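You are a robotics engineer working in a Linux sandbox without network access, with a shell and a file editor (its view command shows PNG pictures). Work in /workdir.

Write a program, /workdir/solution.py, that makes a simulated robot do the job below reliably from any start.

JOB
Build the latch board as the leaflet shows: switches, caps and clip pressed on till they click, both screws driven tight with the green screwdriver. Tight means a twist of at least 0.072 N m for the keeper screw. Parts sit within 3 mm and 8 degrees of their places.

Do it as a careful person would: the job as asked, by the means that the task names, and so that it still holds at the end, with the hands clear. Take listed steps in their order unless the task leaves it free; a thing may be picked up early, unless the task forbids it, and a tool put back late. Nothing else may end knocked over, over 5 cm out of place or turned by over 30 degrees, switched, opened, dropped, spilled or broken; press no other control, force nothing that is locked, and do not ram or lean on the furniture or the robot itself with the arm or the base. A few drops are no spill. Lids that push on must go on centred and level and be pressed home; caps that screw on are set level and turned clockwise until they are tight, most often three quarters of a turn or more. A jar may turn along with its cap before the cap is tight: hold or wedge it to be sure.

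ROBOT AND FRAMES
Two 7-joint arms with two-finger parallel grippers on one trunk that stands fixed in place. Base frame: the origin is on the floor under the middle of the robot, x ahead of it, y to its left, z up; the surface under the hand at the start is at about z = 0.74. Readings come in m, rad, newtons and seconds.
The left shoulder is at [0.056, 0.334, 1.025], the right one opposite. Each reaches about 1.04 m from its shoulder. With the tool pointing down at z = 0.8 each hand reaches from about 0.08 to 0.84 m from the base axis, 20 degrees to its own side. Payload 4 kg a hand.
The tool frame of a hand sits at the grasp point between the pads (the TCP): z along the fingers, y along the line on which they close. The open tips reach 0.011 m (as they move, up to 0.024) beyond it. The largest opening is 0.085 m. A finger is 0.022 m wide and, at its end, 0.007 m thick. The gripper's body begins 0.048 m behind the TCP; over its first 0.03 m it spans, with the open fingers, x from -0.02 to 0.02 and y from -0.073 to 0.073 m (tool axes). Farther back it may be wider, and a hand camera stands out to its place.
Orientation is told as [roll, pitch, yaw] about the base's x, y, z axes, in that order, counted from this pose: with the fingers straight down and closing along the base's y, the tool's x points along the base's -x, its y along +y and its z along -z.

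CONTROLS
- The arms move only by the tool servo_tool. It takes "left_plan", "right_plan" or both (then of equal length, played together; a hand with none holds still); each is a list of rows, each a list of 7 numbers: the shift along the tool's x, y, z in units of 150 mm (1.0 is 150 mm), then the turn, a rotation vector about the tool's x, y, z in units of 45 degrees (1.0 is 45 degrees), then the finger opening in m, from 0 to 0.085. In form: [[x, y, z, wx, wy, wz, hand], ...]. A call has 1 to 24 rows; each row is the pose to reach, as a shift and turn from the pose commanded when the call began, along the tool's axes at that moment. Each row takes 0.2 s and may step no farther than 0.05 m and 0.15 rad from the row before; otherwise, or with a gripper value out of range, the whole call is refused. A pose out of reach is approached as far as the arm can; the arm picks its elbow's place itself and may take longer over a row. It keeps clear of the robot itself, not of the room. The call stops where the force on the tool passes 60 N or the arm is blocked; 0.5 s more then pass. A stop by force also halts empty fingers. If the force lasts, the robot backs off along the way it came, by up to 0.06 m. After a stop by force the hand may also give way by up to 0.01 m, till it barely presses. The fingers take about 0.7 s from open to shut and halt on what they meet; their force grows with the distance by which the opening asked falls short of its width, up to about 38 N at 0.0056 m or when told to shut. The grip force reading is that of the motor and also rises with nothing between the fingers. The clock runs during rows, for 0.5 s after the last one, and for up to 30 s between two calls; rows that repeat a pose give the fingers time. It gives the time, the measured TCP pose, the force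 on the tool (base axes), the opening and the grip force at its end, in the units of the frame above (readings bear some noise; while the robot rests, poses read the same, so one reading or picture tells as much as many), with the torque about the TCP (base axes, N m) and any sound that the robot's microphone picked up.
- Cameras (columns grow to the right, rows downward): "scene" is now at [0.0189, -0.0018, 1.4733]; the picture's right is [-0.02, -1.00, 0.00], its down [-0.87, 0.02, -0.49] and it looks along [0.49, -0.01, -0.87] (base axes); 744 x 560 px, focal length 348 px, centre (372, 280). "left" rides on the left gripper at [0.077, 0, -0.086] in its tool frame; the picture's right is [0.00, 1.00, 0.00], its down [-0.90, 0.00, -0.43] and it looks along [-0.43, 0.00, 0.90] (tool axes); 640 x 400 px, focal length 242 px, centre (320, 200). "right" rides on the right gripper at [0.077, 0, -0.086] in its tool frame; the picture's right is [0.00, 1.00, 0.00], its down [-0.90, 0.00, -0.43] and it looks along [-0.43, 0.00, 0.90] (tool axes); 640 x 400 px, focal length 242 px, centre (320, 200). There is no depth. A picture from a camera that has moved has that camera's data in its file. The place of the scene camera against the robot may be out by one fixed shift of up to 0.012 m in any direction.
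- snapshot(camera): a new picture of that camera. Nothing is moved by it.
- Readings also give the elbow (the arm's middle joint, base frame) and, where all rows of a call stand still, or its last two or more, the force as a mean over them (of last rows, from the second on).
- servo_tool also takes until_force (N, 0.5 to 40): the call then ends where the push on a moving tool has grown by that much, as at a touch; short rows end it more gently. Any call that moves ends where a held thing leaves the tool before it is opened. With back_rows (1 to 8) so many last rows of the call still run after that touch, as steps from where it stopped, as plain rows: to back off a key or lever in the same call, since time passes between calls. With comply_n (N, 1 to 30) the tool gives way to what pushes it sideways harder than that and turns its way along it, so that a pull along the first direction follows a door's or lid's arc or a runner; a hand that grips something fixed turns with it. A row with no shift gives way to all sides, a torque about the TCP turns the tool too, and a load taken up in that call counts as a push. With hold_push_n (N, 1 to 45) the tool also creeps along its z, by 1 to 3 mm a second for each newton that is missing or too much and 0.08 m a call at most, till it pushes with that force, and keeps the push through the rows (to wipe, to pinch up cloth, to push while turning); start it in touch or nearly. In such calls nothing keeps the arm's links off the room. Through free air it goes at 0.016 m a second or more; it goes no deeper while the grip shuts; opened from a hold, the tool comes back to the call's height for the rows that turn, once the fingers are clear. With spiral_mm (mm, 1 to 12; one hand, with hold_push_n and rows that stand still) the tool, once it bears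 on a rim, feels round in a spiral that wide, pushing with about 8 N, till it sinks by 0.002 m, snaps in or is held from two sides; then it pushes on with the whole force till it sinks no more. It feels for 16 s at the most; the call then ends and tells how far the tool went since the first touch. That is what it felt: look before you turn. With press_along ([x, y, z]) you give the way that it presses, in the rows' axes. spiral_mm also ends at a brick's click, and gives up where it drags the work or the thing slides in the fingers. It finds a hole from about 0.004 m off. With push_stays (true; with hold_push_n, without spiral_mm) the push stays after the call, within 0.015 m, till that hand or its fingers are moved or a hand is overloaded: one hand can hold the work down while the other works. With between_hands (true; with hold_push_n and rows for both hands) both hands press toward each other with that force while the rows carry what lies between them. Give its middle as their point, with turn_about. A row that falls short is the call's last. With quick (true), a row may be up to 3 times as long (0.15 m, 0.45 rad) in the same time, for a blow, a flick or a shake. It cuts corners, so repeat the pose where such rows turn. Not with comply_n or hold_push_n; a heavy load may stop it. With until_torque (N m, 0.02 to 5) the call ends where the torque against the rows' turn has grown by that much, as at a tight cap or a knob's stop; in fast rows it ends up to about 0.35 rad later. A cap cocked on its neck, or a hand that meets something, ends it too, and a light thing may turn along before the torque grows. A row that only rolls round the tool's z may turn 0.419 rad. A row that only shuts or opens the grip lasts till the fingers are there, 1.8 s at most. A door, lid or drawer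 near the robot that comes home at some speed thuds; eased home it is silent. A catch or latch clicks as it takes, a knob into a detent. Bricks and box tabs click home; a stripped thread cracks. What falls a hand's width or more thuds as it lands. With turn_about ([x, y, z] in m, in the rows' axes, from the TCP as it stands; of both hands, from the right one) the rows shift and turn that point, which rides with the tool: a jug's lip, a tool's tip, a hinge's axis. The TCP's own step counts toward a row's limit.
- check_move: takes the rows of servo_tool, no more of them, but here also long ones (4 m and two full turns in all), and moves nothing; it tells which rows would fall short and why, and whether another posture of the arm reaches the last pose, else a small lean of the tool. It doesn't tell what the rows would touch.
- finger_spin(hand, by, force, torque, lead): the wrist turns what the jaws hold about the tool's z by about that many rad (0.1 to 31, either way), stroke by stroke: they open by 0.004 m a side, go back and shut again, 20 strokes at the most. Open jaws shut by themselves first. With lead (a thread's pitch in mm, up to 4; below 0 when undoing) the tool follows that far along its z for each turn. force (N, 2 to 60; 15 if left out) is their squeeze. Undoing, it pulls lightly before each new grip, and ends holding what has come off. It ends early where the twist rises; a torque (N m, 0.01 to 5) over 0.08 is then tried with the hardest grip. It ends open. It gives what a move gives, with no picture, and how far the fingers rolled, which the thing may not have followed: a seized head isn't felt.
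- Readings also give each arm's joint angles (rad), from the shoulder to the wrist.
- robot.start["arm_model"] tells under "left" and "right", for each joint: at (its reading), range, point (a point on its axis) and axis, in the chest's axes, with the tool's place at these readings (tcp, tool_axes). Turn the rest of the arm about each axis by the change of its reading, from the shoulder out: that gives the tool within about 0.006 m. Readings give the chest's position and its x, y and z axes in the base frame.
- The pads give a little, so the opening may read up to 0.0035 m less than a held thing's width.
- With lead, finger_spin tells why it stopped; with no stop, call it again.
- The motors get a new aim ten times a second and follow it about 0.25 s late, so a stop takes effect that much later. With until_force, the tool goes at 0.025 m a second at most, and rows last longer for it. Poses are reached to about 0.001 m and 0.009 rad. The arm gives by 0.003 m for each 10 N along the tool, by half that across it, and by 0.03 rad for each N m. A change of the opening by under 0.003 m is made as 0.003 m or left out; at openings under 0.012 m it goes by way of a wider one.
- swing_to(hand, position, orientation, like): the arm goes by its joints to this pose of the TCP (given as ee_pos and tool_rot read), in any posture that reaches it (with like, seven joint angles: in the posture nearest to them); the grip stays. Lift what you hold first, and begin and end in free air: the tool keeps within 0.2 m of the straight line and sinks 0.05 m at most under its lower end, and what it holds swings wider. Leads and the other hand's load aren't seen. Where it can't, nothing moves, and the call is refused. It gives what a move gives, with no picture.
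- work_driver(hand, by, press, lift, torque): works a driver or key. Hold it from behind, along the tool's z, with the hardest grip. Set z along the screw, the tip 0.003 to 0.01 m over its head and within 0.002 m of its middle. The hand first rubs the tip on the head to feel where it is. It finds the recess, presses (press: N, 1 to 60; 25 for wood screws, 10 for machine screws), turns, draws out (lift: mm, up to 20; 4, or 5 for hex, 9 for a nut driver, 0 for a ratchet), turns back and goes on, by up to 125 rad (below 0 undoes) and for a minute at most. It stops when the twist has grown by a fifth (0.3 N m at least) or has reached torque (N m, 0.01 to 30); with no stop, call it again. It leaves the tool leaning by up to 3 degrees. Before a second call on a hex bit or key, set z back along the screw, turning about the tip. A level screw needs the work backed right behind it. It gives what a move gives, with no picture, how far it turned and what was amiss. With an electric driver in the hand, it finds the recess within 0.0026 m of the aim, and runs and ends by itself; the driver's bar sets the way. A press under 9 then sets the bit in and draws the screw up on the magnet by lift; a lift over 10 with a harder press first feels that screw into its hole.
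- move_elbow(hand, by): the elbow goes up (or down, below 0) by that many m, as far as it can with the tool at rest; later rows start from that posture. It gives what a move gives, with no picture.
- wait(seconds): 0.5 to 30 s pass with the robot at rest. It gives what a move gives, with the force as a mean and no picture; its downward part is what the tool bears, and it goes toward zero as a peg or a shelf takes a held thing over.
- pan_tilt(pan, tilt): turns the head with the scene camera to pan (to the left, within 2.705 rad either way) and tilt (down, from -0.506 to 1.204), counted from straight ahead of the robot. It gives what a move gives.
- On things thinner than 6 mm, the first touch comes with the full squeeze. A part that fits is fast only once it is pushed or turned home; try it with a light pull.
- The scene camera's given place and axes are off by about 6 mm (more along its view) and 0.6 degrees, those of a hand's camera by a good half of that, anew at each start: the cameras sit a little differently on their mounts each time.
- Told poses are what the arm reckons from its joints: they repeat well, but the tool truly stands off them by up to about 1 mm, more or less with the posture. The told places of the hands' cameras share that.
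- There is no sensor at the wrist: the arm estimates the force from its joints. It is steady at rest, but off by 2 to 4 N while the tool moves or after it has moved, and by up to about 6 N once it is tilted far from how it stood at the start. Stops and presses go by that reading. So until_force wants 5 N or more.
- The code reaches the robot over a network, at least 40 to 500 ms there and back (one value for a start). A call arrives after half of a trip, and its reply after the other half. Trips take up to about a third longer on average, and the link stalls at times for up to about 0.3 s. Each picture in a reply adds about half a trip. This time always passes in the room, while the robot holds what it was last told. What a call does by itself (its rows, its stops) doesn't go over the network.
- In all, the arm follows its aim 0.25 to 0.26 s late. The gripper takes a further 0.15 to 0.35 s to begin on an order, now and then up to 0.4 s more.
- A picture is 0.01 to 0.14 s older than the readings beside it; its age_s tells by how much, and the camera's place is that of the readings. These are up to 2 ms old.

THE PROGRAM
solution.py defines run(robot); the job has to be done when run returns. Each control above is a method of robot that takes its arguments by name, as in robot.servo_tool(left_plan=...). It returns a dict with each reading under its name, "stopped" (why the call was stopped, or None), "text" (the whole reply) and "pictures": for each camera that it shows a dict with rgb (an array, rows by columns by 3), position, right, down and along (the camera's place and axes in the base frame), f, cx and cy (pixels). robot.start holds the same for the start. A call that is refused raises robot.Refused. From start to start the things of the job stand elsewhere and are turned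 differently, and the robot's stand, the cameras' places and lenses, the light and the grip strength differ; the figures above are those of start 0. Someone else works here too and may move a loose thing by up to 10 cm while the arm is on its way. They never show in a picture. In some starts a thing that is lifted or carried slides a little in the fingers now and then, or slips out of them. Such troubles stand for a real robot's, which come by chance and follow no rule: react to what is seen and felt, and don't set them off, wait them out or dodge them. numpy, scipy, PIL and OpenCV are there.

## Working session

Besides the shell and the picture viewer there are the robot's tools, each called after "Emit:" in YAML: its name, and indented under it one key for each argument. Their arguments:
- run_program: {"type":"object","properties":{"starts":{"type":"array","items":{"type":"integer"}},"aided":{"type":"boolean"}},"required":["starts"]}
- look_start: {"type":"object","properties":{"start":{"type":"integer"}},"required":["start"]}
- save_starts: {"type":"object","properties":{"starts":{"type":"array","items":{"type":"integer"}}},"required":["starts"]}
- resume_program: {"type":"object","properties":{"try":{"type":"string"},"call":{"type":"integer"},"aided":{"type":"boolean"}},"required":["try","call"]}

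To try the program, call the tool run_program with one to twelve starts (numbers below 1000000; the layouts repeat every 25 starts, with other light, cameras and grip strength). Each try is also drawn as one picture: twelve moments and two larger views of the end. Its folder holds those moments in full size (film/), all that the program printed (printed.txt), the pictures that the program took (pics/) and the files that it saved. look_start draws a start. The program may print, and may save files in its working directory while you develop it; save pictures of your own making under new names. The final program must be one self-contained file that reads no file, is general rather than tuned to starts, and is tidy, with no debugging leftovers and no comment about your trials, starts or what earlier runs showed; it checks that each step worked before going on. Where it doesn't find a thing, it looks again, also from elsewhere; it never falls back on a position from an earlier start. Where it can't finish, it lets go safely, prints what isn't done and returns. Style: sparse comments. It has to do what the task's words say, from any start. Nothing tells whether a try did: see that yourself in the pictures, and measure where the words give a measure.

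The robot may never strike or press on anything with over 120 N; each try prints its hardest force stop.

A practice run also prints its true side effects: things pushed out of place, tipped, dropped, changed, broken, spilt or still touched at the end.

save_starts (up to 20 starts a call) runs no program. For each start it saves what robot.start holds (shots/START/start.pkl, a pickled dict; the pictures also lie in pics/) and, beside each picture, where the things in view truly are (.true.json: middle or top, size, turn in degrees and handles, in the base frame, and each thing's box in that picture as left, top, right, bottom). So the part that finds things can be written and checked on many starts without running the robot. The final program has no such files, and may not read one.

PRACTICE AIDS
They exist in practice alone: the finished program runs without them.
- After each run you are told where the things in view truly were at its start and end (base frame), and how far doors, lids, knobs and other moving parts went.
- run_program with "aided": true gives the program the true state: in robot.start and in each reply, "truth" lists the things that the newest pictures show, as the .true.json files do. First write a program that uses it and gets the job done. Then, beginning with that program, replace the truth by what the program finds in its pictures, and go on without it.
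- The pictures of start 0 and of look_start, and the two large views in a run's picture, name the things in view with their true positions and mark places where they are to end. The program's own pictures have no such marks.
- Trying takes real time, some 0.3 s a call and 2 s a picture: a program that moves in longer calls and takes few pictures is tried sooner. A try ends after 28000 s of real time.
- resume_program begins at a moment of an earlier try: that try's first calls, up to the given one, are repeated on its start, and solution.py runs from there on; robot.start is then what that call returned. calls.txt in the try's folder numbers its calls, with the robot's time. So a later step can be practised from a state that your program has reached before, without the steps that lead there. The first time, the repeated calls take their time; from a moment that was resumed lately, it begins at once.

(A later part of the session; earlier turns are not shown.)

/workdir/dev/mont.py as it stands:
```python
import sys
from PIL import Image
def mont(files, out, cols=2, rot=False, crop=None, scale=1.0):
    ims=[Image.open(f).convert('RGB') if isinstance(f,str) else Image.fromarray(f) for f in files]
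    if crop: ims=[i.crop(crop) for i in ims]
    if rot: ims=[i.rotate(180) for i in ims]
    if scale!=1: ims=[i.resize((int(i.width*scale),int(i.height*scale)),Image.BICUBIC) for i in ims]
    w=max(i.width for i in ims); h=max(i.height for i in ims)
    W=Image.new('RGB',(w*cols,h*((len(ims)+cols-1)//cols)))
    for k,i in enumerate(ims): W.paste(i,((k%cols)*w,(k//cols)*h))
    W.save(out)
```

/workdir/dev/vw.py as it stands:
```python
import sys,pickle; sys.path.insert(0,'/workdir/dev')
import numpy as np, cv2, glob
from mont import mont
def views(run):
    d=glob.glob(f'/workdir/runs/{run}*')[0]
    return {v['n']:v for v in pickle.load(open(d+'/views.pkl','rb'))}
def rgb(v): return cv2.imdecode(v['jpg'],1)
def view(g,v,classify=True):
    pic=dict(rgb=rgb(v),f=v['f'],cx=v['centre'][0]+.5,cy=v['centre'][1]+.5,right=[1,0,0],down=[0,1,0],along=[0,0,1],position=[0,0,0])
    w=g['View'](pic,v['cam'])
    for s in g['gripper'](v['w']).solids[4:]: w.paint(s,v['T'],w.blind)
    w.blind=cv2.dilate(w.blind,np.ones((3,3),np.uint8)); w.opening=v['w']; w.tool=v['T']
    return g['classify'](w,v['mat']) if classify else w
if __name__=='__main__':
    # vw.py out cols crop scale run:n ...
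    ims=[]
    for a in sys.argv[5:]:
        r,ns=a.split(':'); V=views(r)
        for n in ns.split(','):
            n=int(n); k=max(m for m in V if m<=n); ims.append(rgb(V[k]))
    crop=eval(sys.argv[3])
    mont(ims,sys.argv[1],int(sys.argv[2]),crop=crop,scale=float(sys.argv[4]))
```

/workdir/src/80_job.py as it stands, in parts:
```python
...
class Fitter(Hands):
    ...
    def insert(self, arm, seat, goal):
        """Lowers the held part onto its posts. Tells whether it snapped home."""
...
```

View /tmp/a.png

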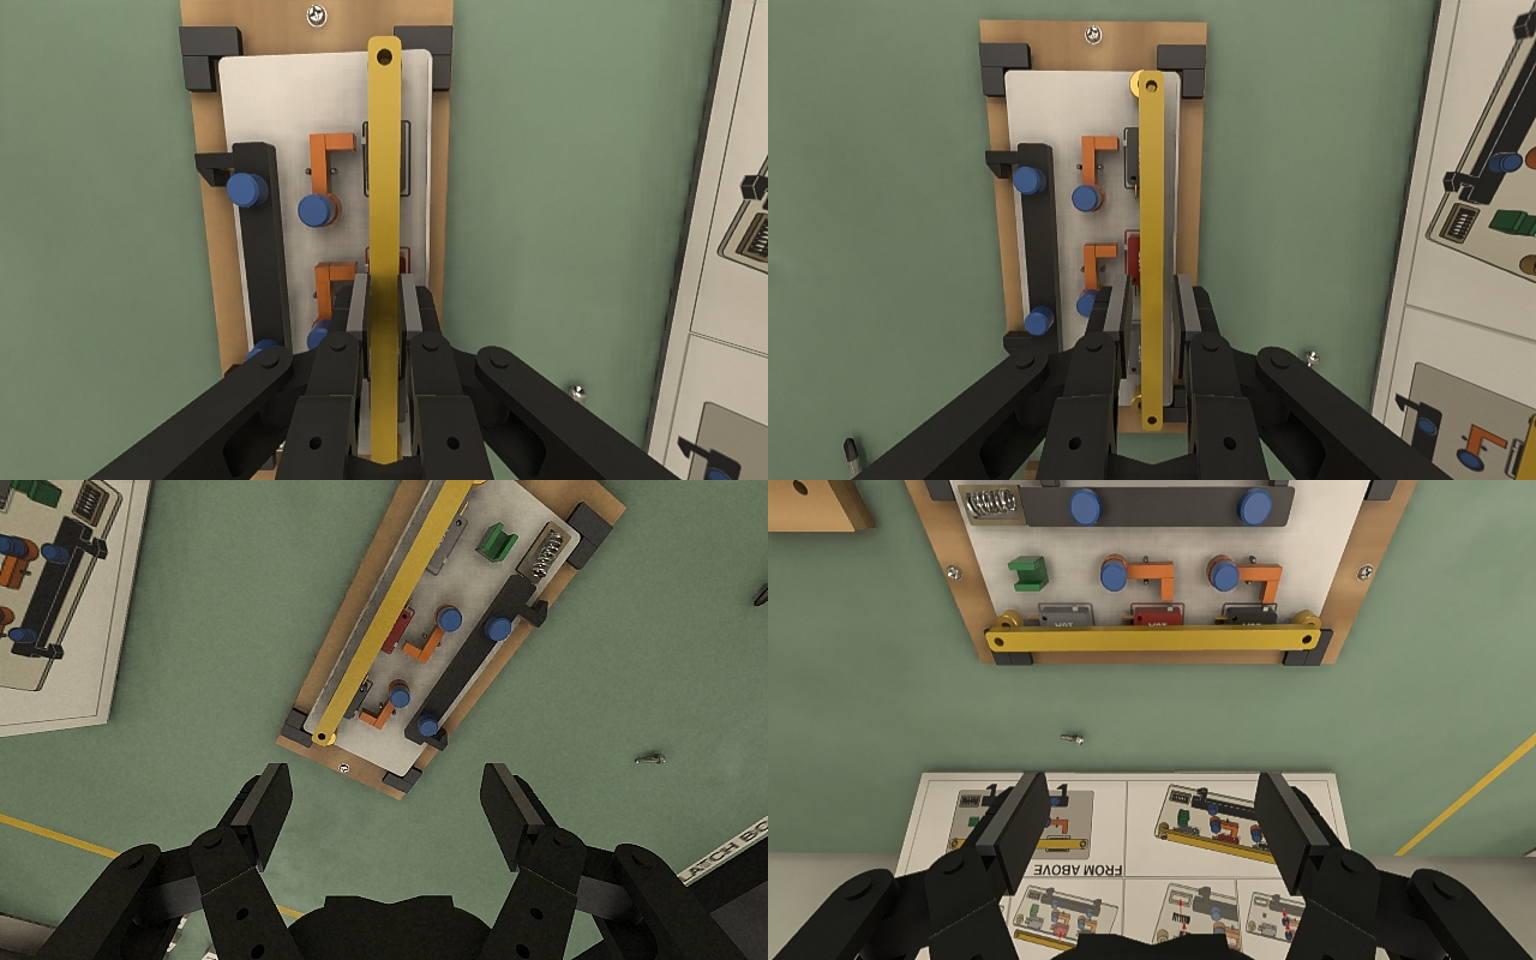

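```bash
cd /workdir; awk '$1>=420' runs/029_start53/log.txt | grep -v "measure_board\|line_up \|  \. [lr] [0-9]* {'until_force': 5}\|hold_push_n': 10\|'by':\|inspect" | cut -c1-190 | head -190
```

```text
 423    786   = search True
 423    786  = find (<screwdriver r0 [390.3  -6.2] yaw102 s0.93>)
 423    786  drive  <screw -94,30>
 423    786   fetch_driver  L
 423    786    take  screwdriver ([500.   0. 860.][ 35.2  35.2 -84.9]) R
 423    786     = find (<screwdriver r0 [390.3  -6.2] yaw102 s0.93>)
 423    786     = plan <T R w25/37 lean9 roll0 st0.0 ->-1 g[ 0.   0.  13.2]>
 426    795     = approach <screwdriver r0 [390.   -5.4] yaw101 s0.83>
 426    795     pick  <screwdriver r0 [390.   -5.4] yaw101 s0.83> <T R w25/37 lean9 roll0 st0.0 ->-1 g[ 0.   0.  13.2]>
 428    800      . r 5 {'until_force': 6} [391.5 -15.6 763.6] F [-1.6  0.4  0.7] Mz0.34 w36.9 stopped in row 5 (right hand): FORCE
 430    802    = take <T R w25/37 lean9 roll0 st0.0 ->-1 g[ 0.   0.  13.2]>
 431    802      truth in hand [-0.2 -0.3 -4.6] tilt 0
 431    802    = measure_hold pic431 found 0.0 d[-0.   0.1  0.1] r[ 0.  -0.4  0. ]
 431    802    hand_over  R
 436    816        truth in hand [-2.1 -1.1 -4.4] tilt 41
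 436    816     = measure_driver found 0.529 tip [110.5  -1.3   3.9] d[-3.  -1.5  0.5] r[ 0.1  0.4 -0.6]
 437    821     . l 18 {'until_force': 10} [500.3  35.1 894.2] F [-0.4  0.8  2.3] Mz0.25 w54.9 
 441    826        truth in hand [0.6 4.6 1.7] tilt 41
 442    826     = measure_driver found 0.551 tip [ -0.6   0.9 155.2] d[0.2 1.3 0.6] r[-0.7 -0.  -0. ]
 447    834     . l 9  [499.8  35.5 894.2] F [0.5 1.8 1.4] Mz0.15 w0.0 stopped in row 6 (left hand): the held thing left the tool
 447    834    !! true_up Dropped the screwdriver slipped out
 447    834   !! fetch_driver Dropped the screwdriver slipped out
 447    834  !! drive Dropped the screwdriver slipped out
 447    834  recover  the screwdriver slipped out
 447    834   search  screwdriver [500.6  -3.  740. ] (0.26 0.2 0.26)
 455    847   = search True
 455    847  drive  <screw -94,30>
 455    847   fetch_driver  L
 455    847    take  screwdriver ([500.   0. 860.][ 35.2  35.2 -84.9]) R
 455    847     = find (<screwdriver r0 [528.8   4.8] yaw-90 s0.72>)
 455    847     = plan <T R w25/37 lean9 roll0 st0.0 ->-1 g[ 0.   0.  13.2]>
 461    864      lose  <screwdriver r0 [528.8   4.8] yaw-90 s0.72>
 461    864       search  screwdriver [528.8   4.8 752.5] (0.26 0.2 0.26)
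 468    878       = search True
 468    878     = approach None
 468    878     = find (<screwdriver r0 [526.1   4.9] yaw-96 s0.87>)
 468    878     = plan <T R w25/37 lean11 roll0 st0.5 ->-1 g[ 1.   0.  13.7]>
 473    891     = approach <screwdriver r0 [525.1   2.8] yaw-96 s0.78>
 473    891     pick  <screwdriver r0 [525.1   2.8] yaw-96 s0.78> <T R w25/37 lean11 roll0 st0.5 ->-1 g[ 1.   0.  13.7]>
 475    896      . r 6 {'until_force': 6} [527.4  19.1 763.9] F [0.3 0.  3.8] Mz0.31 w37.2 
 477    899    = take <T R w25/37 lean11 roll0 st0.5 ->-1 g[ 1.   0.  13.7]>
 478    899      truth in hand [-0.1 -4.  -0.9] tilt 79
 478    899    = measure_hold pic478 found 0.1 d[-0.2  0.2  0.7] r[-0.1 -0.8  0.2]
 478    899    hand_over  R
 482    907        truth in hand [ 0.1 -4.2 -0.8] tilt 79
 482    907     = measure_driver found 0.46 tip [112.4  -2.1  39. ] d[ 1.9 -2.7 -4.3] r[ 0.4  2.  -0.9]
 483    912     . l 19 {'until_force': 10} [499.9  32.5 891.9] F [-0.3  0.7  4.5] Mz0.31 w54.9 
 487    917        truth in hand [ 3.4  0.6 -0.2] tilt 79
 488    917     = measure_driver found 0.488 tip [ -0.9   1.5 153.2] d[ 0.2  1.  -2.3] r[-0.4 -0.1 -0. ]
 494    926    = true_up found 0.495 tip [-12.4   1.2 155.9] d[-11.5  -0.3   2.7] r[ 0.4 -3.  -0. ]
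 501    943     truth in hand [3.7 0.6 0.2] tilt 90
 504    950     truth in hand [ 3.3 -0.1  0.5] tilt 90
 505    950      truth in hand [ 3.3 -0.1  0.5] tilt 90
 510    963   report  1 [ 0.4 -0.2 -1.3] False
 514    972      truth in hand [ 3.1 -0.7  3. ] tilt 90
 519    984   report  2 [ 0.1 -0.2 -1.5] False
 523    993      truth in hand [ 2.5 -0.   2.5] tilt 89
 528   1006   report  3 [-0.1 -0.4 -2.3] False
 532   1014      truth in hand [10.5 -0.6  1.6] tilt 86
 532   1014  !! drive Trouble the screwdriver does not show where the hand should hold it
 532   1014  recover  the screwdriver does not show where the hand should hold it
 532   1014  drive  <screw -94,30>
 532   1014   fetch_driver  L
 544   1037    = true_up found 0.355 tip [  4.9   2.7 155. ] d[16.7  1.2  1.7] r[-0.5  5.3 -0. ]
 552   1055     truth in hand [3.3 0.1 0.6] tilt 86
 555   1062     truth in hand [ 1.2 -0.9  0.8] tilt 87
 556   1062      truth in hand [ 1.2 -0.9  0.8] tilt 87
 561   1078   report  1 [-5.5 -8.  -4.9] False
 565   1087      truth in hand [2.2 0.4 4.5] tilt 85
 570   1100   report  2 [-2.4 -1.3 -2.6] False
 574   1109      truth in hand [ 3.  -0.   2.6] tilt 86
 579   1122   report  3 [-4.4 -8.1 -7.9] False
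 583   1130      truth in hand [2.7 0.5 1.2] tilt 85
 588   1143   report  4 [-1.7 -0.8 -4.3] False
 592   1152      truth in hand [0.9 0.3 1.6] tilt 87
 597   1165   report  5 [-7.3 -7.5 -4.8] False
 601   1173      truth in hand [ 1.4 -0.4  4.5] tilt 86
 606   1186   report  6 [-2.6 -1.6 -1.3] False
 610   1195      truth in hand [1.6 0.6 4. ] tilt 86
 615   1208   report  7 [-2.5 -1.2 -4.3] False
 619   1216      truth in hand [2.  0.3 1.8] tilt 86
 624   1230   report  8 [-2.2  1.3 -1.6] False
 628   1238      truth in hand [2.1 0.1 1.3] tilt 86
 633   1252   report  9 [-2.3 -0.8 -1.6] False
 637   1260      truth in hand [2.5 0.2 4. ] tilt 86
 642   1275   report  10 [-1.9 -1.2 -3.9] False
 646   1283      truth in hand [ 2.1 -0.5  2. ] tilt 86
 651   1296   report  11 [ 2.1  0.9 -6. ] False
 655   1305      truth in hand [ 1.9 -0.1  1.1] tilt 86
 660   1318   report  12 [-2.  -0.8 -5.1] False
 664   1327      truth in hand [2.4 0.  1.7] tilt 86
 669   1340   report  13 [-6.8  1.4 -3.1] False
 672   1348  !! drive Trouble the screw does not follow the screwdriver
 672   1348  recover  the screw does not follow the screwdriver
 672   1348  drive  <screw -94,30>
 672   1348   fetch_driver  L
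 684   1371    = true_up found 0.434 tip [  6.5   1.7 156.8] d[2.2 0.1 3.1] r[0.1 0.4 0. ]
 692   1389     truth in hand [ 3.8  0.5 -0.9] tilt 84
 695   1396     truth in hand [ 3.1 -0.7 -1.6] tilt 84
 696   1396      truth in hand [ 3.1 -0.7 -1.6] tilt 84
 702   1411   report  1 [ 0.4  0.6 -7.2] True
 702   1411   withdraw  L <screw -94,30>
 704   1416      truth in hand [4.3 0.2 1.6] tilt 84
 705   1418  drive  <screw 94,30>
 705   1418   fetch_driver  L
 717   1440    = true_up found 0.42 tip [  6.1   1.4 157.2] d[-0.4  0.7  2.9] r[-0.  -0.2  0. ]
 725   1458     truth in hand [ 3.9  0.5 -1.8] tilt 80
 728   1465     truth in hand [-3.  -1.1 -1.6] tilt 91
 729   1465      truth in hand [-3.  -1.1 -1.6] tilt 91
 729   1465  !! drive Trouble the screwdriver does not show where the hand should hold it
 729   1465  recover  the screwdriver does not show where the hand should hold it
 729   1465  drive  <screw 94,30>
 729   1465   fetch_driver  L
 736   1482     . l 7  [498.6  34.9 894.6] F [-0.9  1.1  0.5] Mz0.31 w0.0 stopped in row 5 (left hand): the held thing left the tool
 736   1482    !! true_up Dropped the screwdriver slipped out
 736   1482   !! fetch_driver Dropped the screwdriver slipped out
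 736   1482  !! drive Dropped the screwdriver slipped out
 736   1482  recover  the screwdriver slipped out
 736   1482   search  screwdriver [496.7  -6.1 740. ] (0.26 0.2 0.26)
 743   1494   = search True
 743   1494  drive  <screw 94,30>
 743   1494   fetch_driver  L
 743   1494    take  screwdriver ([500.   0. 860.][ 35.2  35.2 -84.9]) R
 743   1494     = find (<screwdriver r0 [415.8   7.1] yaw-67 s0.86>)
 743   1494     = plan <T R w25/37 lean9 roll0 st0.3 ->-1 g[ 0.   0.  13.2]>
 748   1507     = approach <screwdriver r0 [416.3   5.6] yaw-68 s0.81>
 748   1507     pick  <screwdriver r0 [416.3   5.6] yaw-68 s0.81> <T R w25/37 lean9 roll0 st0.3 ->-1 g[ 0.   0.  13.2]>
 750   1511      . r 5 {'until_force': 6} [412.5  15.1 763.6] F [ 0.1 -0.1  3.3] Mz0.31 w37.2 
 752   1514    = take <T R w25/37 lean9 roll0 st0.3 ->-1 g[ 0.   0.  13.2]>
 753   1514      truth in hand [0.1 2.  2.2] tilt 137
 753   1514    = measure_hold pic753 found 0.9 d[ 1.4  0.5 -0.4] r[-0.  -0.4 -0.1]
 753   1514    hand_over  R
 757   1522        truth in hand [-1.2  2.7  3.5] tilt 119
 757   1522     = measure_driver found 0.443 tip [111.5  -0.8   6.1] d[-3.  -1.1  4.6] r[ 0.1 -1.3 -0.2]
 758   1527     . l 18 {'until_force': 10} [500.9  37.6 895. ] F [-0.1  1.6  0.5] Mz0.22 w55.2 
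 761   1532    !! hand_over Trouble the second hand did not close on the screwdriver
 761   1532   !! fetch_driver Trouble the second hand did not close on the screwdriver
 761   1532  !! drive Trouble the second hand did not close on the screwdriver
 761   1532  recover  the second hand did not close on the screwdriver
 761   1532   set_aside  R
 761   1532    lay_down  R [416.9   0.  752.9][0. 4. 0.] 0
 764   1543     . r 6 {'until_force': 6} [415.4   0.4 764.5] F [2.2 0.3 0.7] Mz0.32 w27.6 stopped in row 6 (right hand): FORCE
 767   1546  drive  <screw 94,30>
 767   1546   fetch_driver  L
 767   1546    take  screwdriver ([500.   0. 860.][ 35.2  35.2 -84.9]) R
 767   1546     = find (<screwdriver r0 [423.1   0. ] yaw0 s0.81>)
 767   1546     = plan <T R w25/37 lean9 roll0 st0.0 ->-1 g[ 0.   0.  13.2]>
 769   1548     = approach <screwdriver r0 [425.9  -0.1] yaw0 s0.85>
 769   1548     pick  <screwdriver r0 [425.9  -0.1] yaw0 s0.85> <T R w25/37 lean9 roll0 st0.0 ->-1 g[ 0.   0.  13.2]>
 771   1553      . r 6 {'until_force': 6} [416.1   0.3 763.5] F [ 0.6 -0.8  4.7] Mz0.26 w37.2 
 773   1556    = take <T R w25/37 lean9 roll0 st0.0 ->-1 g[ 0.   0.  13.2]>
 774   1556      truth in hand [0.6 2.2 2.2] tilt 137
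 774   1556    = measure_hold pic774 found 0.4 d[ 1.2 -0.3 -1. ] r[ 0.  -0.3 -0. ]
 774   1556    hand_over  R
 779   1566        truth in hand [-1.7  3.5  3.3] tilt 119
 779   1566     = measure_driver found 0.452 tip [113.9  -0.7   1.1] d[ 0.  -0.4 -0.1] r[-0.1  0.3 -0.3]
 780   1571     . l 19 {'until_force': 10} [500.8  34.7 892.4] F [-2.5  1.4  2.9] Mz0.46 w55.2 
 783   1576    !! hand_over Trouble the second hand did not close on the screwdriver
 783   1576   !! fetch_driver Trouble the second hand did not close on the screwdriver
 783   1576  !! drive Trouble the second hand did not close on the screwdriver
 783   1576  recover  the second hand did not close on the screwdriver
 783   1576   set_aside  R
 783   1576    lay_down  R [416.9   0.  752.9][0. 4. 0.] 0
 786   1586     . r 6 {'until_force': 6} [412.3  -0.  764.6] F [ 0.4 -0.2  1. ] Mz0.30 w27.6 stopped in row 6 (right hand): FORCE
 789   1590  drive  <screw 94,30>
 789   1590   fetch_driver  L
 789   1590    take  screwdriver ([500.   0. 860.][ 35.2  35.2 -84.9]) R
 789   1590     = find (<screwdriver r0 [423.1   0. ] yaw0 s0.85>)
 789   1590     = plan <T R w25/37 lean9 roll0 st0.0 ->-1 g[ 0.   0.  13.2]>
 791   1592     = approach <screwdriver r0 [421.7  -0.6] yaw-1 s0.85>
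 791   1592     pick  <screwdriver r0 [421.7  -0.6] yaw-1 s0.85> <T R w25/37 lean9 roll0 st0.0 ->-1 g[ 0.   0.  13.2]>
 793   1597      . r 6 {'until_force': 6} [411.5  -0.3 763.4] F [ 0.3 -1.6  5.4] Mz0.28 w37.2 
 795   1600    = take <T R w25/37 lean9 roll0 st0.0 ->-1 g[ 0.   0.  13.2]>
 796   1600      truth in hand [0.4 2.2 2.4] tilt 137
 796   1600    = measure_hold pic796 found 0.4 d[ 1.1 -0.3 -1.1] r[ 0.  -0.2  0.2]
 796   1600    hand_over  R
 801   1609        truth in hand [-1.1  3.8  3.8] tilt 119
 801   1609     = measure_driver found 0.441 tip [114.2  -0.3   1.1] d[ 0.  -0.4  0.1] r[-0.1  0.2 -0.3]
 802   1614     . l 18 {'until_force': 10} [500.8  34.1 893. ] F [0.3 3.1 3.2] Mz0.23 w54.9 
 805   1619    !! hand_over Trouble the second hand did not close on the screwdriver
 805   1619   !! fetch_driver Trouble the second hand did not close on the screwdriver
 805   1619  !! drive Trouble the second hand did not close on the screwdriver
 805   1619  recover  the second hand did not close on the screwdriver
 805   1619   set_aside  R
 805   1619    lay_down  R [416.9   0.  752.9][0. 4. 0.] 0
 808   1630     . r 6 {'until_force': 6} [411.4  -0.1 764.6] F [ 1.5 -0.4  1.8] Mz0.25 w27.6 stopped in row 6 (right hand): FORCE
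 811   1634  drive  <screw 94,30>
 811   1634   fetch_driver  L
 811   1634    take  screwdriver ([500.   0. 860.][ 35.2  35.2 -84.9]) R
 811   1634     = find (<screwdriver r0 [423.1   0. ] yaw0 s0.85>)
```

```bash
cd /workdir; python - <<'E'
import sys,glob; sys.path.insert(0,'dev')
from vw import *
for d in sorted(glob.glob('runs/02[0-9]_*')):
    try: V=views(d[5:])
    except Exception as e: continue
    out=[]; last=None
    for n in sorted(V):
        v=V[n]
        if v['load'] and v['load'][0]=='screwdriver':
            back=v['load'][1][2,0]>0.9
            t=[t for t in v['truth'] or [] if 'driver' in t['name']]
            key=(v['arm'],back,round(v['w']*1000))
            if key!=last: out.append(f"{n}{v['arm'][0]}{'B' if back else 'n'} w{v['w']*1000:.1f} t{t[0].get('tilt') if t else ''}")
            last=key
    print(d[5:],' | '.join(out))
V=views('029_start53')
print([t for t in V[431]['truth'] if 'driver' in t['name']]);print([t for t in V[478]['truth'] if 'driver' in t['name']]);print([t for t in V[753]['truth'] if 'driver' in t['name']])
E
python dev/vw.py /tmp/a.png 3 None 0.9 029_start53:426,473,748,431,478,753,435,481,756,436,482,757
```

```text
020_start0 388rn w27.2 t0 | 398lB w28.8 t43
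020_start2 350rn w27.2 t0 | 360lB w29.3 t43
020_start3 433rn w27.3 t0 | 456lB w29.1 t46
020_start5 347rn w27.2 t1 | 356lB w29.2 t42
021_start0 358rn w27.2 t0 | 368lB w29.6 t41 | 380lB w29.1 t88
021_start4 
021_start6 328rn w27.1 t0 | 338lB w29.0 t43 | 417rn w26.7 t42 | 444ln w27.1 t22 | 454rB w29.0 t48 | 541rB w30.0 t26 | 574rB w29.0 t26
021_start7 
024_start1 449ln w27.2 t0 | 459rB w28.9 t42 | 661ln w26.8 t41
024_start4 405rn w27.4 t0 | 415lB w29.2 t42 | 472rn w27.7 t115 | 481lB w33.1 t105 | 505rn w25.2 t79 | 514lB w31.7 t80 | 585lB w31.3 t87 | 620rn w24.1 t80 | 636ln w25.6 t79 | 646rB w31.7 t80 | 659rB w31.3 t86 | 751ln w24.1 t80
024_start7 400rn w27.3 t0 | 410lB w29.2 t41 | 499rn w26.9 t43 | 515ln w27.3 t21 | 539rB w29.2 t46 | 671ln w26.9 t46
026_start7 
027_start7 
028_start7 57rn w27.3 t0 | 67lB w29.2 t40
029_start50 396rn w26.8 t6 | 406lB w29.1 t41 | 625rn w26.8 t42
029_start52 369rn w27.3 t0 | 379lB w29.1 t41 | 596rn w26.8 t42
029_start53 431rn w27.3 t0 | 441lB w28.8 t41 | 478rn w24.5 t79 | 487lB w31.3 t79 | 753rn w27.6 t137
029_start55 388rn w27.3 t1 | 398lB w28.7 t42 | 629rn w26.9 t42
029_start56 338ln w27.2 t0 | 349rB w28.9 t42 | 560ln w26.8 t41
029_start58 346ln w27.2 t0 | 357rB w29.1 t42 | 569ln w26.9 t42
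029_start59 
029_start60 439ln w27.3 t0 | 450rB w28.9 t40 | 640rB w29.6 t87 | 643rB w29.1 t86 | 660ln w27.3 t42
029_start61 
[{'name': 'green screwdriver', 'centre': [0.389, -0.005, 0.806], 'size': [0.204, 0.034, 0.031], 'yaw': 102.0, 'tilt': 0, 'foot_top_z': [0.79, 0.821], 'handles': [[0.401, -0.061, 0.805]]}]
[{'name': 'green screwdriver', 'centre': [0.53, 0.003, 0.803], 'size': [0.204, 0.034, 0.031], 'yaw': -92.0, 'tilt': 79, 'foot_top_z': [0.777, 0.828], 'handles': [[0.531, 0.059, 0.806]]}]
[{'name': 'green screwdriver', 'centre': [0.414, 0.005, 0.801], 'size': [0.204, 0.034, 0.031], 'yaw': -70.0, 'tilt': 137, 'foot_top_z': [0.767, 0.834], 'handles': [[0.395, 0.058, 0.807]]}]
```

View /tmp/a.png

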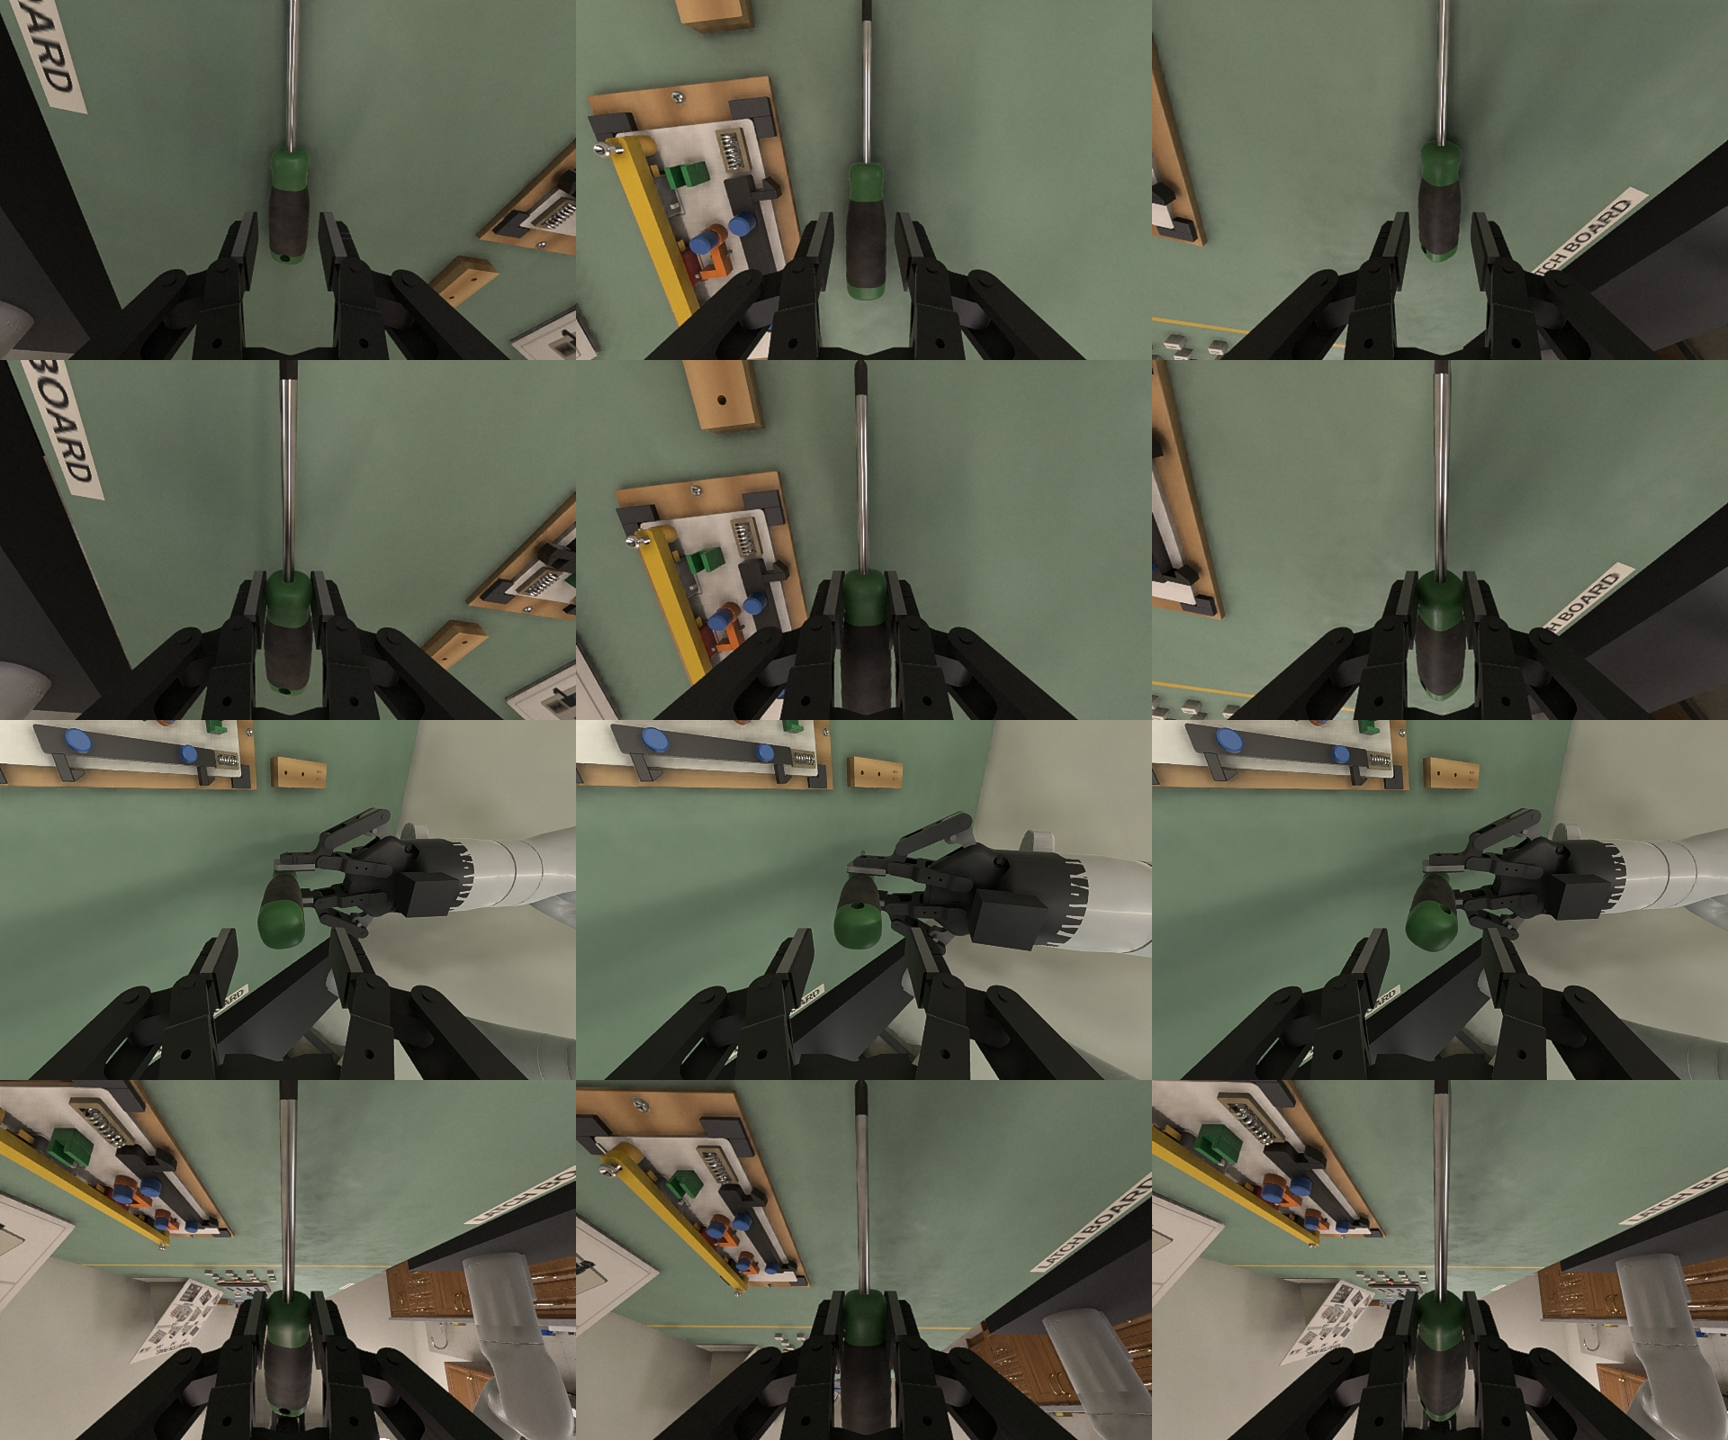

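```bash
cd /workdir; awk '$1>=305 && $1<=385' runs/029_start61/log.txt | grep -v "'by':\|plan None" | cut -c1-190 | head -70; python dev/vw.py /tmp/a.png 2 None 1.2 029_start61:350,361,364,367
```

```text
 306    543    = approach <spring r0 [ 542.  -195.9] yaw-21 s0.96>
 306    543    pick  <spring r0 [ 542.  -195.9] yaw-21 s0.96> <T R w10/22 lean0 roll0 st0.0 ->-1 g[ 0.   0.  20.4]>
 308    547     . r 6 {'until_force': 6} [ 542.4 -195.9  763.8] F [-1.7  1.   7.2] Mz0.06 w20.8 
 310    549   = take <T R w10/22 lean0 roll0 st0.0 ->-1 g[ 0.   0.  20.4]>
 310    549   insert  R <spring 84,-30> [ 613.2 -213.7  758.2][  0.1  -0.1 -89.9]
 312    553      truth in hand [-0.   0.5  0.4] tilt 4
 312    553    = measure_board (pic312) found 0.759 d[0.1 0.  0.1] r[ 0.  0. -0.]
 314    555    . r 4 {'until_force': 6} [ 613.8 -214.6  778. ] F [2.1 1.9 2. ] Mz0.08 w9.7 
 314    555   = insert False
 316    558   bed  <spring 84,-30>
 319    562     . r 6 {'until_force': 6} [ 613.9 -213.6  782.8] F [0.  1.6 3.8] Mz0.06 w0.0 
 319    562    = touch -0.00111
 320    563   = bed True
 321    563    = measure_board (pic321) found 0.776 d[ 0.5  0.  -0.3] r[0.  0.  0.1]
 321    563   = verify pic321 [0. 0. 0.] r[0. 0. 0.]
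 321    563  install  <keeper bar 0,30>
 321    563   take  keeper bar ..
 321    563    = find (<keeper bar r0 [ 735.2 -355.4] yaw-93 s1.06>)
 321    563    = plan <T R w12/24 lean0 roll0 st0.0 ->-1 g[ 0.   0.  21.3]>
 323    566    = approach <keeper bar r0 [ 735.5 -355.6] yaw-93 s1.09>
 323    566    pick  <keeper bar r0 [ 735.5 -355.6] yaw-93 s1.09> <T R w12/24 lean0 roll0 st0.0 ->-1 g[ 0.   0.  21.3]>
 325    570     . r 6 {'until_force': 6} [ 734.8 -355.8  763.5] F [0.6 0.8 1.9] Mz0.07 w24.8 stopped in row 6 (right hand): FORCE
 327    573   = take <T R w12/24 lean0 roll0 st0.0 ->-1 g[ 0.   0.  21.3]>
 327    573   insert  R <keeper bar 0,30> [ 673.6 -129.6  760.7][  0.1  -0.1 -89.9]
 329    576      truth in hand [-0.1  0.5 -0.7] tilt 1
 329    576    = measure_hold pic329 found 0.5 d[-0.4 -0.  -0.3] r[ 0.   0.5 -0.1]
 329    576    = measure_board (pic329) found 0.768 d[-0.3  0.  -0.2] r[ 0. -0. -0.]
 331    578    . r 3 {'until_force': 6} [ 674.  -129.1  785.8] F [1.1 1.2 3.6] Mz0.00 w12.4 
 331    578   = insert False
 334    581    = measure_board (pic334) found 0.742 d[0.  0.2 0.3] r[ 0.  -0.   0.1]
 334    581   = verify pic334 [0.3 0.3 0.7] r[ 0.3 -0.  -0.1]
 334    581  install  <screw -94,30>
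 334    581   take  screw ..
 334    581    = find (<screw r0 [520.4  -6.1] yaw-104 s0.92> <screw r0 [ 578.4 -458.4] yaw-18 s0.94>)
 334    581    = plan <T L w8/20 lean1 roll0 st0.0 ->-1 g[-6.5  0.  20.9]>
 337    591    = approach <screw r0 [520.   -6.2] yaw-102 s0.89>
 337    591    pick  <screw r0 [520.   -6.2] yaw-102 s0.89> <T L w8/20 lean1 roll0 st0.0 ->-1 g[-6.5  0.  20.9]>
 339    595     . l 6 {'until_force': 6} [517.8 -20.5 764.2] F [-3.5  1.1  6. ] Mz0.19 w20.8 
 341    598   = take <T L w8/20 lean1 roll0 st0.0 ->-1 g[-6.5  0.  20.9]>
 341    598   insert  L <screw -94,30> [673.  -35.3 773.8][  0.1  -0.1 -89.8]
 343    602      truth in hand [-0.6 -0.4 -0.5] tilt 4
 343    602    = measure_hold pic343 found 0.1 d[-0.2 -0.   0. ] r[-0.   0.  -1.1]
 343    602    = measure_board (pic343) found 0.497 d[-0.1 -0.7  0.2] r[-0.   0.  -0.2]
 343    602    thread_bar  L <screw -94,30> pic343 [672.6 -17.7 786.5][ 75.9 -77.4  65.2]
 345    605     . l 5 {'until_force': 5} [672.9 -17.3 791.8] F [-0.9 -1.2 -2.4] Mz0.52 w9.2 
 346    606    = thread_bar [672.6 -17.7 786.5][ 75.9 -77.4  65.2]
 347    607    . l 5 {'until_force': 6} [673.1 -17.1 789.6] F [-1.8 -0.2 -0.9] Mz0.71 w9.2 stopped in row 5 (left hand): FORCE
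 348    615    . l 3 {'hold_push_n': 5, 'spiral_mm': 3} [672.6 -18.3 785.6] F [-1.8  0.  -0.3] Mz0.61 w9.7 the left tool went since the first touch: [-0.0005, -0.0012, -0.0038] | stopped in 
 348    615   = insert False
 351    618    = measure_board (pic351) found 0.463 d[ 0.2 -0.5  0.1] r[-0.  0.  0.]
 351    618   = verify pic351 [0. 0. 0.] r[0. 0. 0.]
 351    618  install  <screw 94,30>
 351    618   take  screw ..
 351    618    = find (<screw r0 [ 578.4 -458.4] yaw-18 s0.94>)
 351    618    = plan <T R w8/20 lean1 roll0 st0.0 ->-1 g[-6.5  0.  20.9]>
 354    628    = approach <screw r0 [ 579.1 -458.8] yaw-14 s0.92>
 354    628    pick  <screw r0 [ 579.1 -458.8] yaw-14 s0.92> <T R w8/20 lean1 roll0 st0.0 ->-1 g[-6.5  0.  20.9]>
 356    632     . r 6 {'until_force': 6} [ 593.1 -462.3  764.3] F [1.3 1.5 1.2] Mz0.02 w18.4 stopped in row 6 (right hand): FORCE
 358    635   = take <T R w8/20 lean1 roll0 st0.0 ->-1 g[-6.5  0.  20.9]>
 358    635   insert  R <screw 94,30> [ 673.3 -224.5  774.2][ 0.1  0.1 90. ]
 359    639    . r 21  [ 674.  -244.6  818.5] F [0.4 0.6 0.7] Mz0.34 w0.0 stopped in row 19 (right hand): the held thing left the tool
 359    639   !! insert Dropped the screw slipped out
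 359    639  !! install Dropped the screw slipped out
 359    639  recover  the screw slipped out
 359    639   search  screw [ 674.  -225.2  740. ] (0.26 0.2 0.26)
 359    639    inspect  [ 674.  -225.2  740. ] 0.26 ()
 361    644    = inspect pic361
 361    644   = search True
 361    644  install  <screw 94,30>
 361    644   take  screw ..
```

View /tmp/a.png

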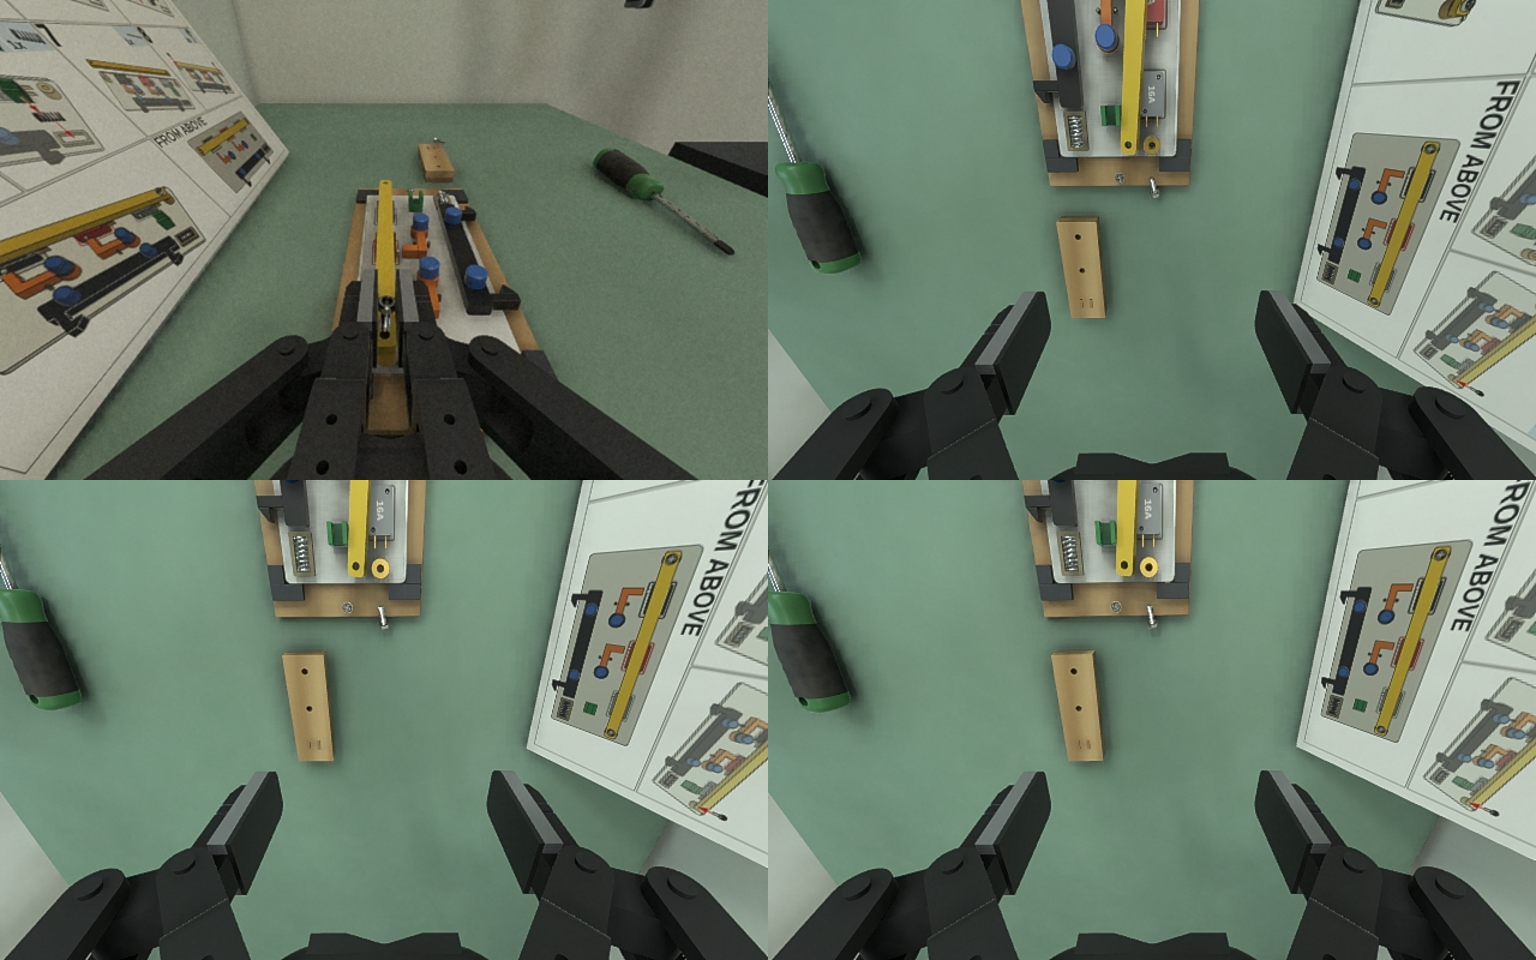

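```bash
cd /workdir; python - <<'E'
import sys,glob; sys.path.insert(0,'dev')
from vw import *
for r in ['029_start61','029_start50','029_start52','029_start53','029_start55','029_start56','029_start58','024_start1','024_start4','024_start7']:
    V=views(r); last=None; out=[]
    for n in sorted(V):
        t=[t for t in V[n]['truth'] or [] if 'keeper bar' in t['name']]
        if t and t[0]['centre'][2]<0.767 and t[0]['centre'][2]>0.755:
            k=(t[0]['centre'],t[0]['yaw'])
            if k!=last: out.append(f"{n}:{np.array(k[0])*1000} {k[1]}")
            last=k
    print(r,' '.join(out[:7]))
E
grep -h -A12 "  thread_bar" runs/029_start5[02568]/log.txt | grep "\. [lr]" | grep -v "'by'" | cut -c1-200
```

```text
029_start61 334:[ 674. -129.  765.] 90.0 351:[ 665. -129.  765.] 85.0
029_start50 348:[674.  70. 765.] 90.0 363:[672.  71. 765.] 90.0 381:[672.  72. 765.] 90.0 434:[672.  71. 765.] 90.0 443:[673.  71. 765.] 90.0 470:[672.  70. 765.] 90.0 497:[672.  69. 765.] 90.0
029_start52 291:[673.  70. 765.] 90.0 353:[673.  69. 765.] 90.0 477:[673.  69. 765.] 89.0 520:[673.  69. 765.] 90.0 529:[673.  69. 765.] 89.0 538:[673.  69. 765.] 90.0 547:[674.  69. 765.] 90.0
029_start53 364:[674.  71. 765.] 90.0 394:[672.  71. 765.] 90.0 532:[672.  72. 765.] 90.0 565:[673.  71. 765.] 90.0 583:[673.  70. 765.] 90.0 655:[672.  69. 765.] 90.0 664:[672.  70. 765.] 90.0
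029_start55 320:[673.  20. 765.] 90.0 356:[673.  21. 765.] 91.0 374:[672.  21. 765.] 91.0 442:[672.  20. 765.] 91.0 451:[672.  21. 765.] 91.0 460:[673.  20. 765.] 91.0 488:[673.  21. 765.] 91.0
029_start56 289:[673. -30. 765.] -90.0 306:[673. -29. 765.] -90.0 324:[672. -30. 765.] -90.0 373:[673. -30. 765.] -90.0 382:[672. -30. 765.] -90.0 549:[672. -31. 765.] -90.0
029_start58 299:[674. -32. 765.] 90.0 315:[674. -31. 765.] 90.0 332:[673. -31. 765.] 90.0 381:[673. -30. 765.] 90.0 390:[674. -30. 765.] 90.0 417:[673. -30. 765.] 90.0 488:[672. -30. 765.] 90.0
024_start1 278:[ 674. -129.  765.] -90.0 312:[ 674. -132.  765.] -90.0 325:[ 674. -129.  765.] -89.0 438:[ 673. -130.  765.] -90.0 534:[ 672. -129.  765.] -90.0 585:[ 672. -130.  765.] -90.0 632:[ 672. -129.  765.] -90.0
024_start4 306:[673.  21. 765.] -90.0 341:[672.  20. 765.] -90.0 354:[672.  21. 765.] -90.0 394:[672.  19. 765.] -90.0 576:[673.  20. 765.] -90.0 608:[672.  20. 765.] -90.0 709:[672.  21. 765.] -90.0
024_start7 309:[722.  21. 765.] 90.0 345:[723.  20. 765.] 90.0 359:[723.  19. 765.] 90.0 487:[724.  19. 765.] 90.0
 358    621     . l 5 {'until_force': 5} [673.1 184.2 792.6] F [ 1.8 -1.  -0.5] Mz0.04 w8.8 
 360    624    . l 5 {'until_force': 6} [672.5 183.9 785.2] F [ 0.3 -3.   2.5] Mz0.06 w8.8 
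 376    656     . r 5 {'until_force': 5} [671.9 -40.1 790.9] F [-1.9 -0.4  2.2] Mz-0.09 w8.8 
 378    658    . r 5 {'until_force': 6} [672.8 -41.2 786. ] F [-2.7 -1.7  5.9] Mz-0.05 w8.8 
 316    532     . l 5 {'until_force': 5} [674.6 183.1 792. ] F [-0.2  3.   0.5] Mz0.39 w8.8 
 318    535    . l 5 {'until_force': 6} [672.7 183.4 786.1] F [-0.2  1.9  3.8] Mz0.36 w8.8 
 345    584     . r 5 {'until_force': 5} [672.2 -44.1 796.9] F [-2.3  0.   2.5] Mz-0.38 w8.8 stopped in row 5 (right hand): FORCE
 347    588     . r 5 {'until_force': 5} [672.2 -43.  792.1] F [-1.1  0.7  0.6] Mz-0.27 w8.8 
 349    590    . r 5 {'until_force': 6} [672.7 -42.6 785.5] F [-0.4  1.8  3.2] Mz-0.13 w8.8 
 351    692     . l 5 {'until_force': 5} [672.3 133.9 790.7] F [-1.2  1.9  1.1] Mz0.46 w8.8 
 353    695    . l 5 {'until_force': 6} [672.4 134.  785.7] F [ 2.2 -1.3  2.3] Mz0.39 w8.8 
 369    728     . r 5 {'until_force': 5} [673.6 -92.6 793.9] F [-1.5  2.4  0.4] Mz-0.33 w8.8 
 371    731    . r 5 {'until_force': 6} [673.5 -92.6 786.9] F [-1.7  2.9 -0.2] Mz-0.44 w8.8 
 301    582     . l 6 {'until_force': 5} [673.6  83.3 791.1] F [-0.3 -0.4  2. ] Mz-0.02 w9.2 
 303    585    . l 4 {'until_force': 6} [673.6  83.9 786. ] F [ 0.5 -1.8  4.4] Mz-0.34 w8.8 
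 319    619     . r 5 {'until_force': 5} [ 672.4 -142.6  789.5] F [ 0.2  2.3 -1.4] Mz0.21 w8.8 
 321    622    . r 5 {'until_force': 6} [ 673.4 -142.9  785. ] F [-0.5  2.9  1.3] Mz0.08 w8.8 
 310    539     . l 5 {'until_force': 5} [674.8  81.1 793.1] F [1.8 0.  2.1] Mz-0.33 w8.7 
 312    542    . l 5 {'until_force': 6} [673.8  83.2 786.3] F [2.7 0.1 3.3] Mz-0.33 w8.7 
 326    567     . r 5 {'until_force': 5} [ 672.8 -142.4  789.2] F [-0.9 -4.  -3.9] Mz0.36 w8.7 
 328    570    . r 5 {'until_force': 6} [ 676.2 -142.6  788.1] F [-0.8 -4.2 -3.1] Mz0.29 w8.7 stopped in row 5 (right hand): FORCE
 329    579    . r 3 {'hold_push_n': 5, 'spiral_mm': 3} [ 672.7 -142.7  784.9] F [-0.1 -3.8 -1.9] Mz0.22 w8.7 the right tool went since the first touch: [-0.0034, -0.0002, -0.0034] | stopped in row 3 
```

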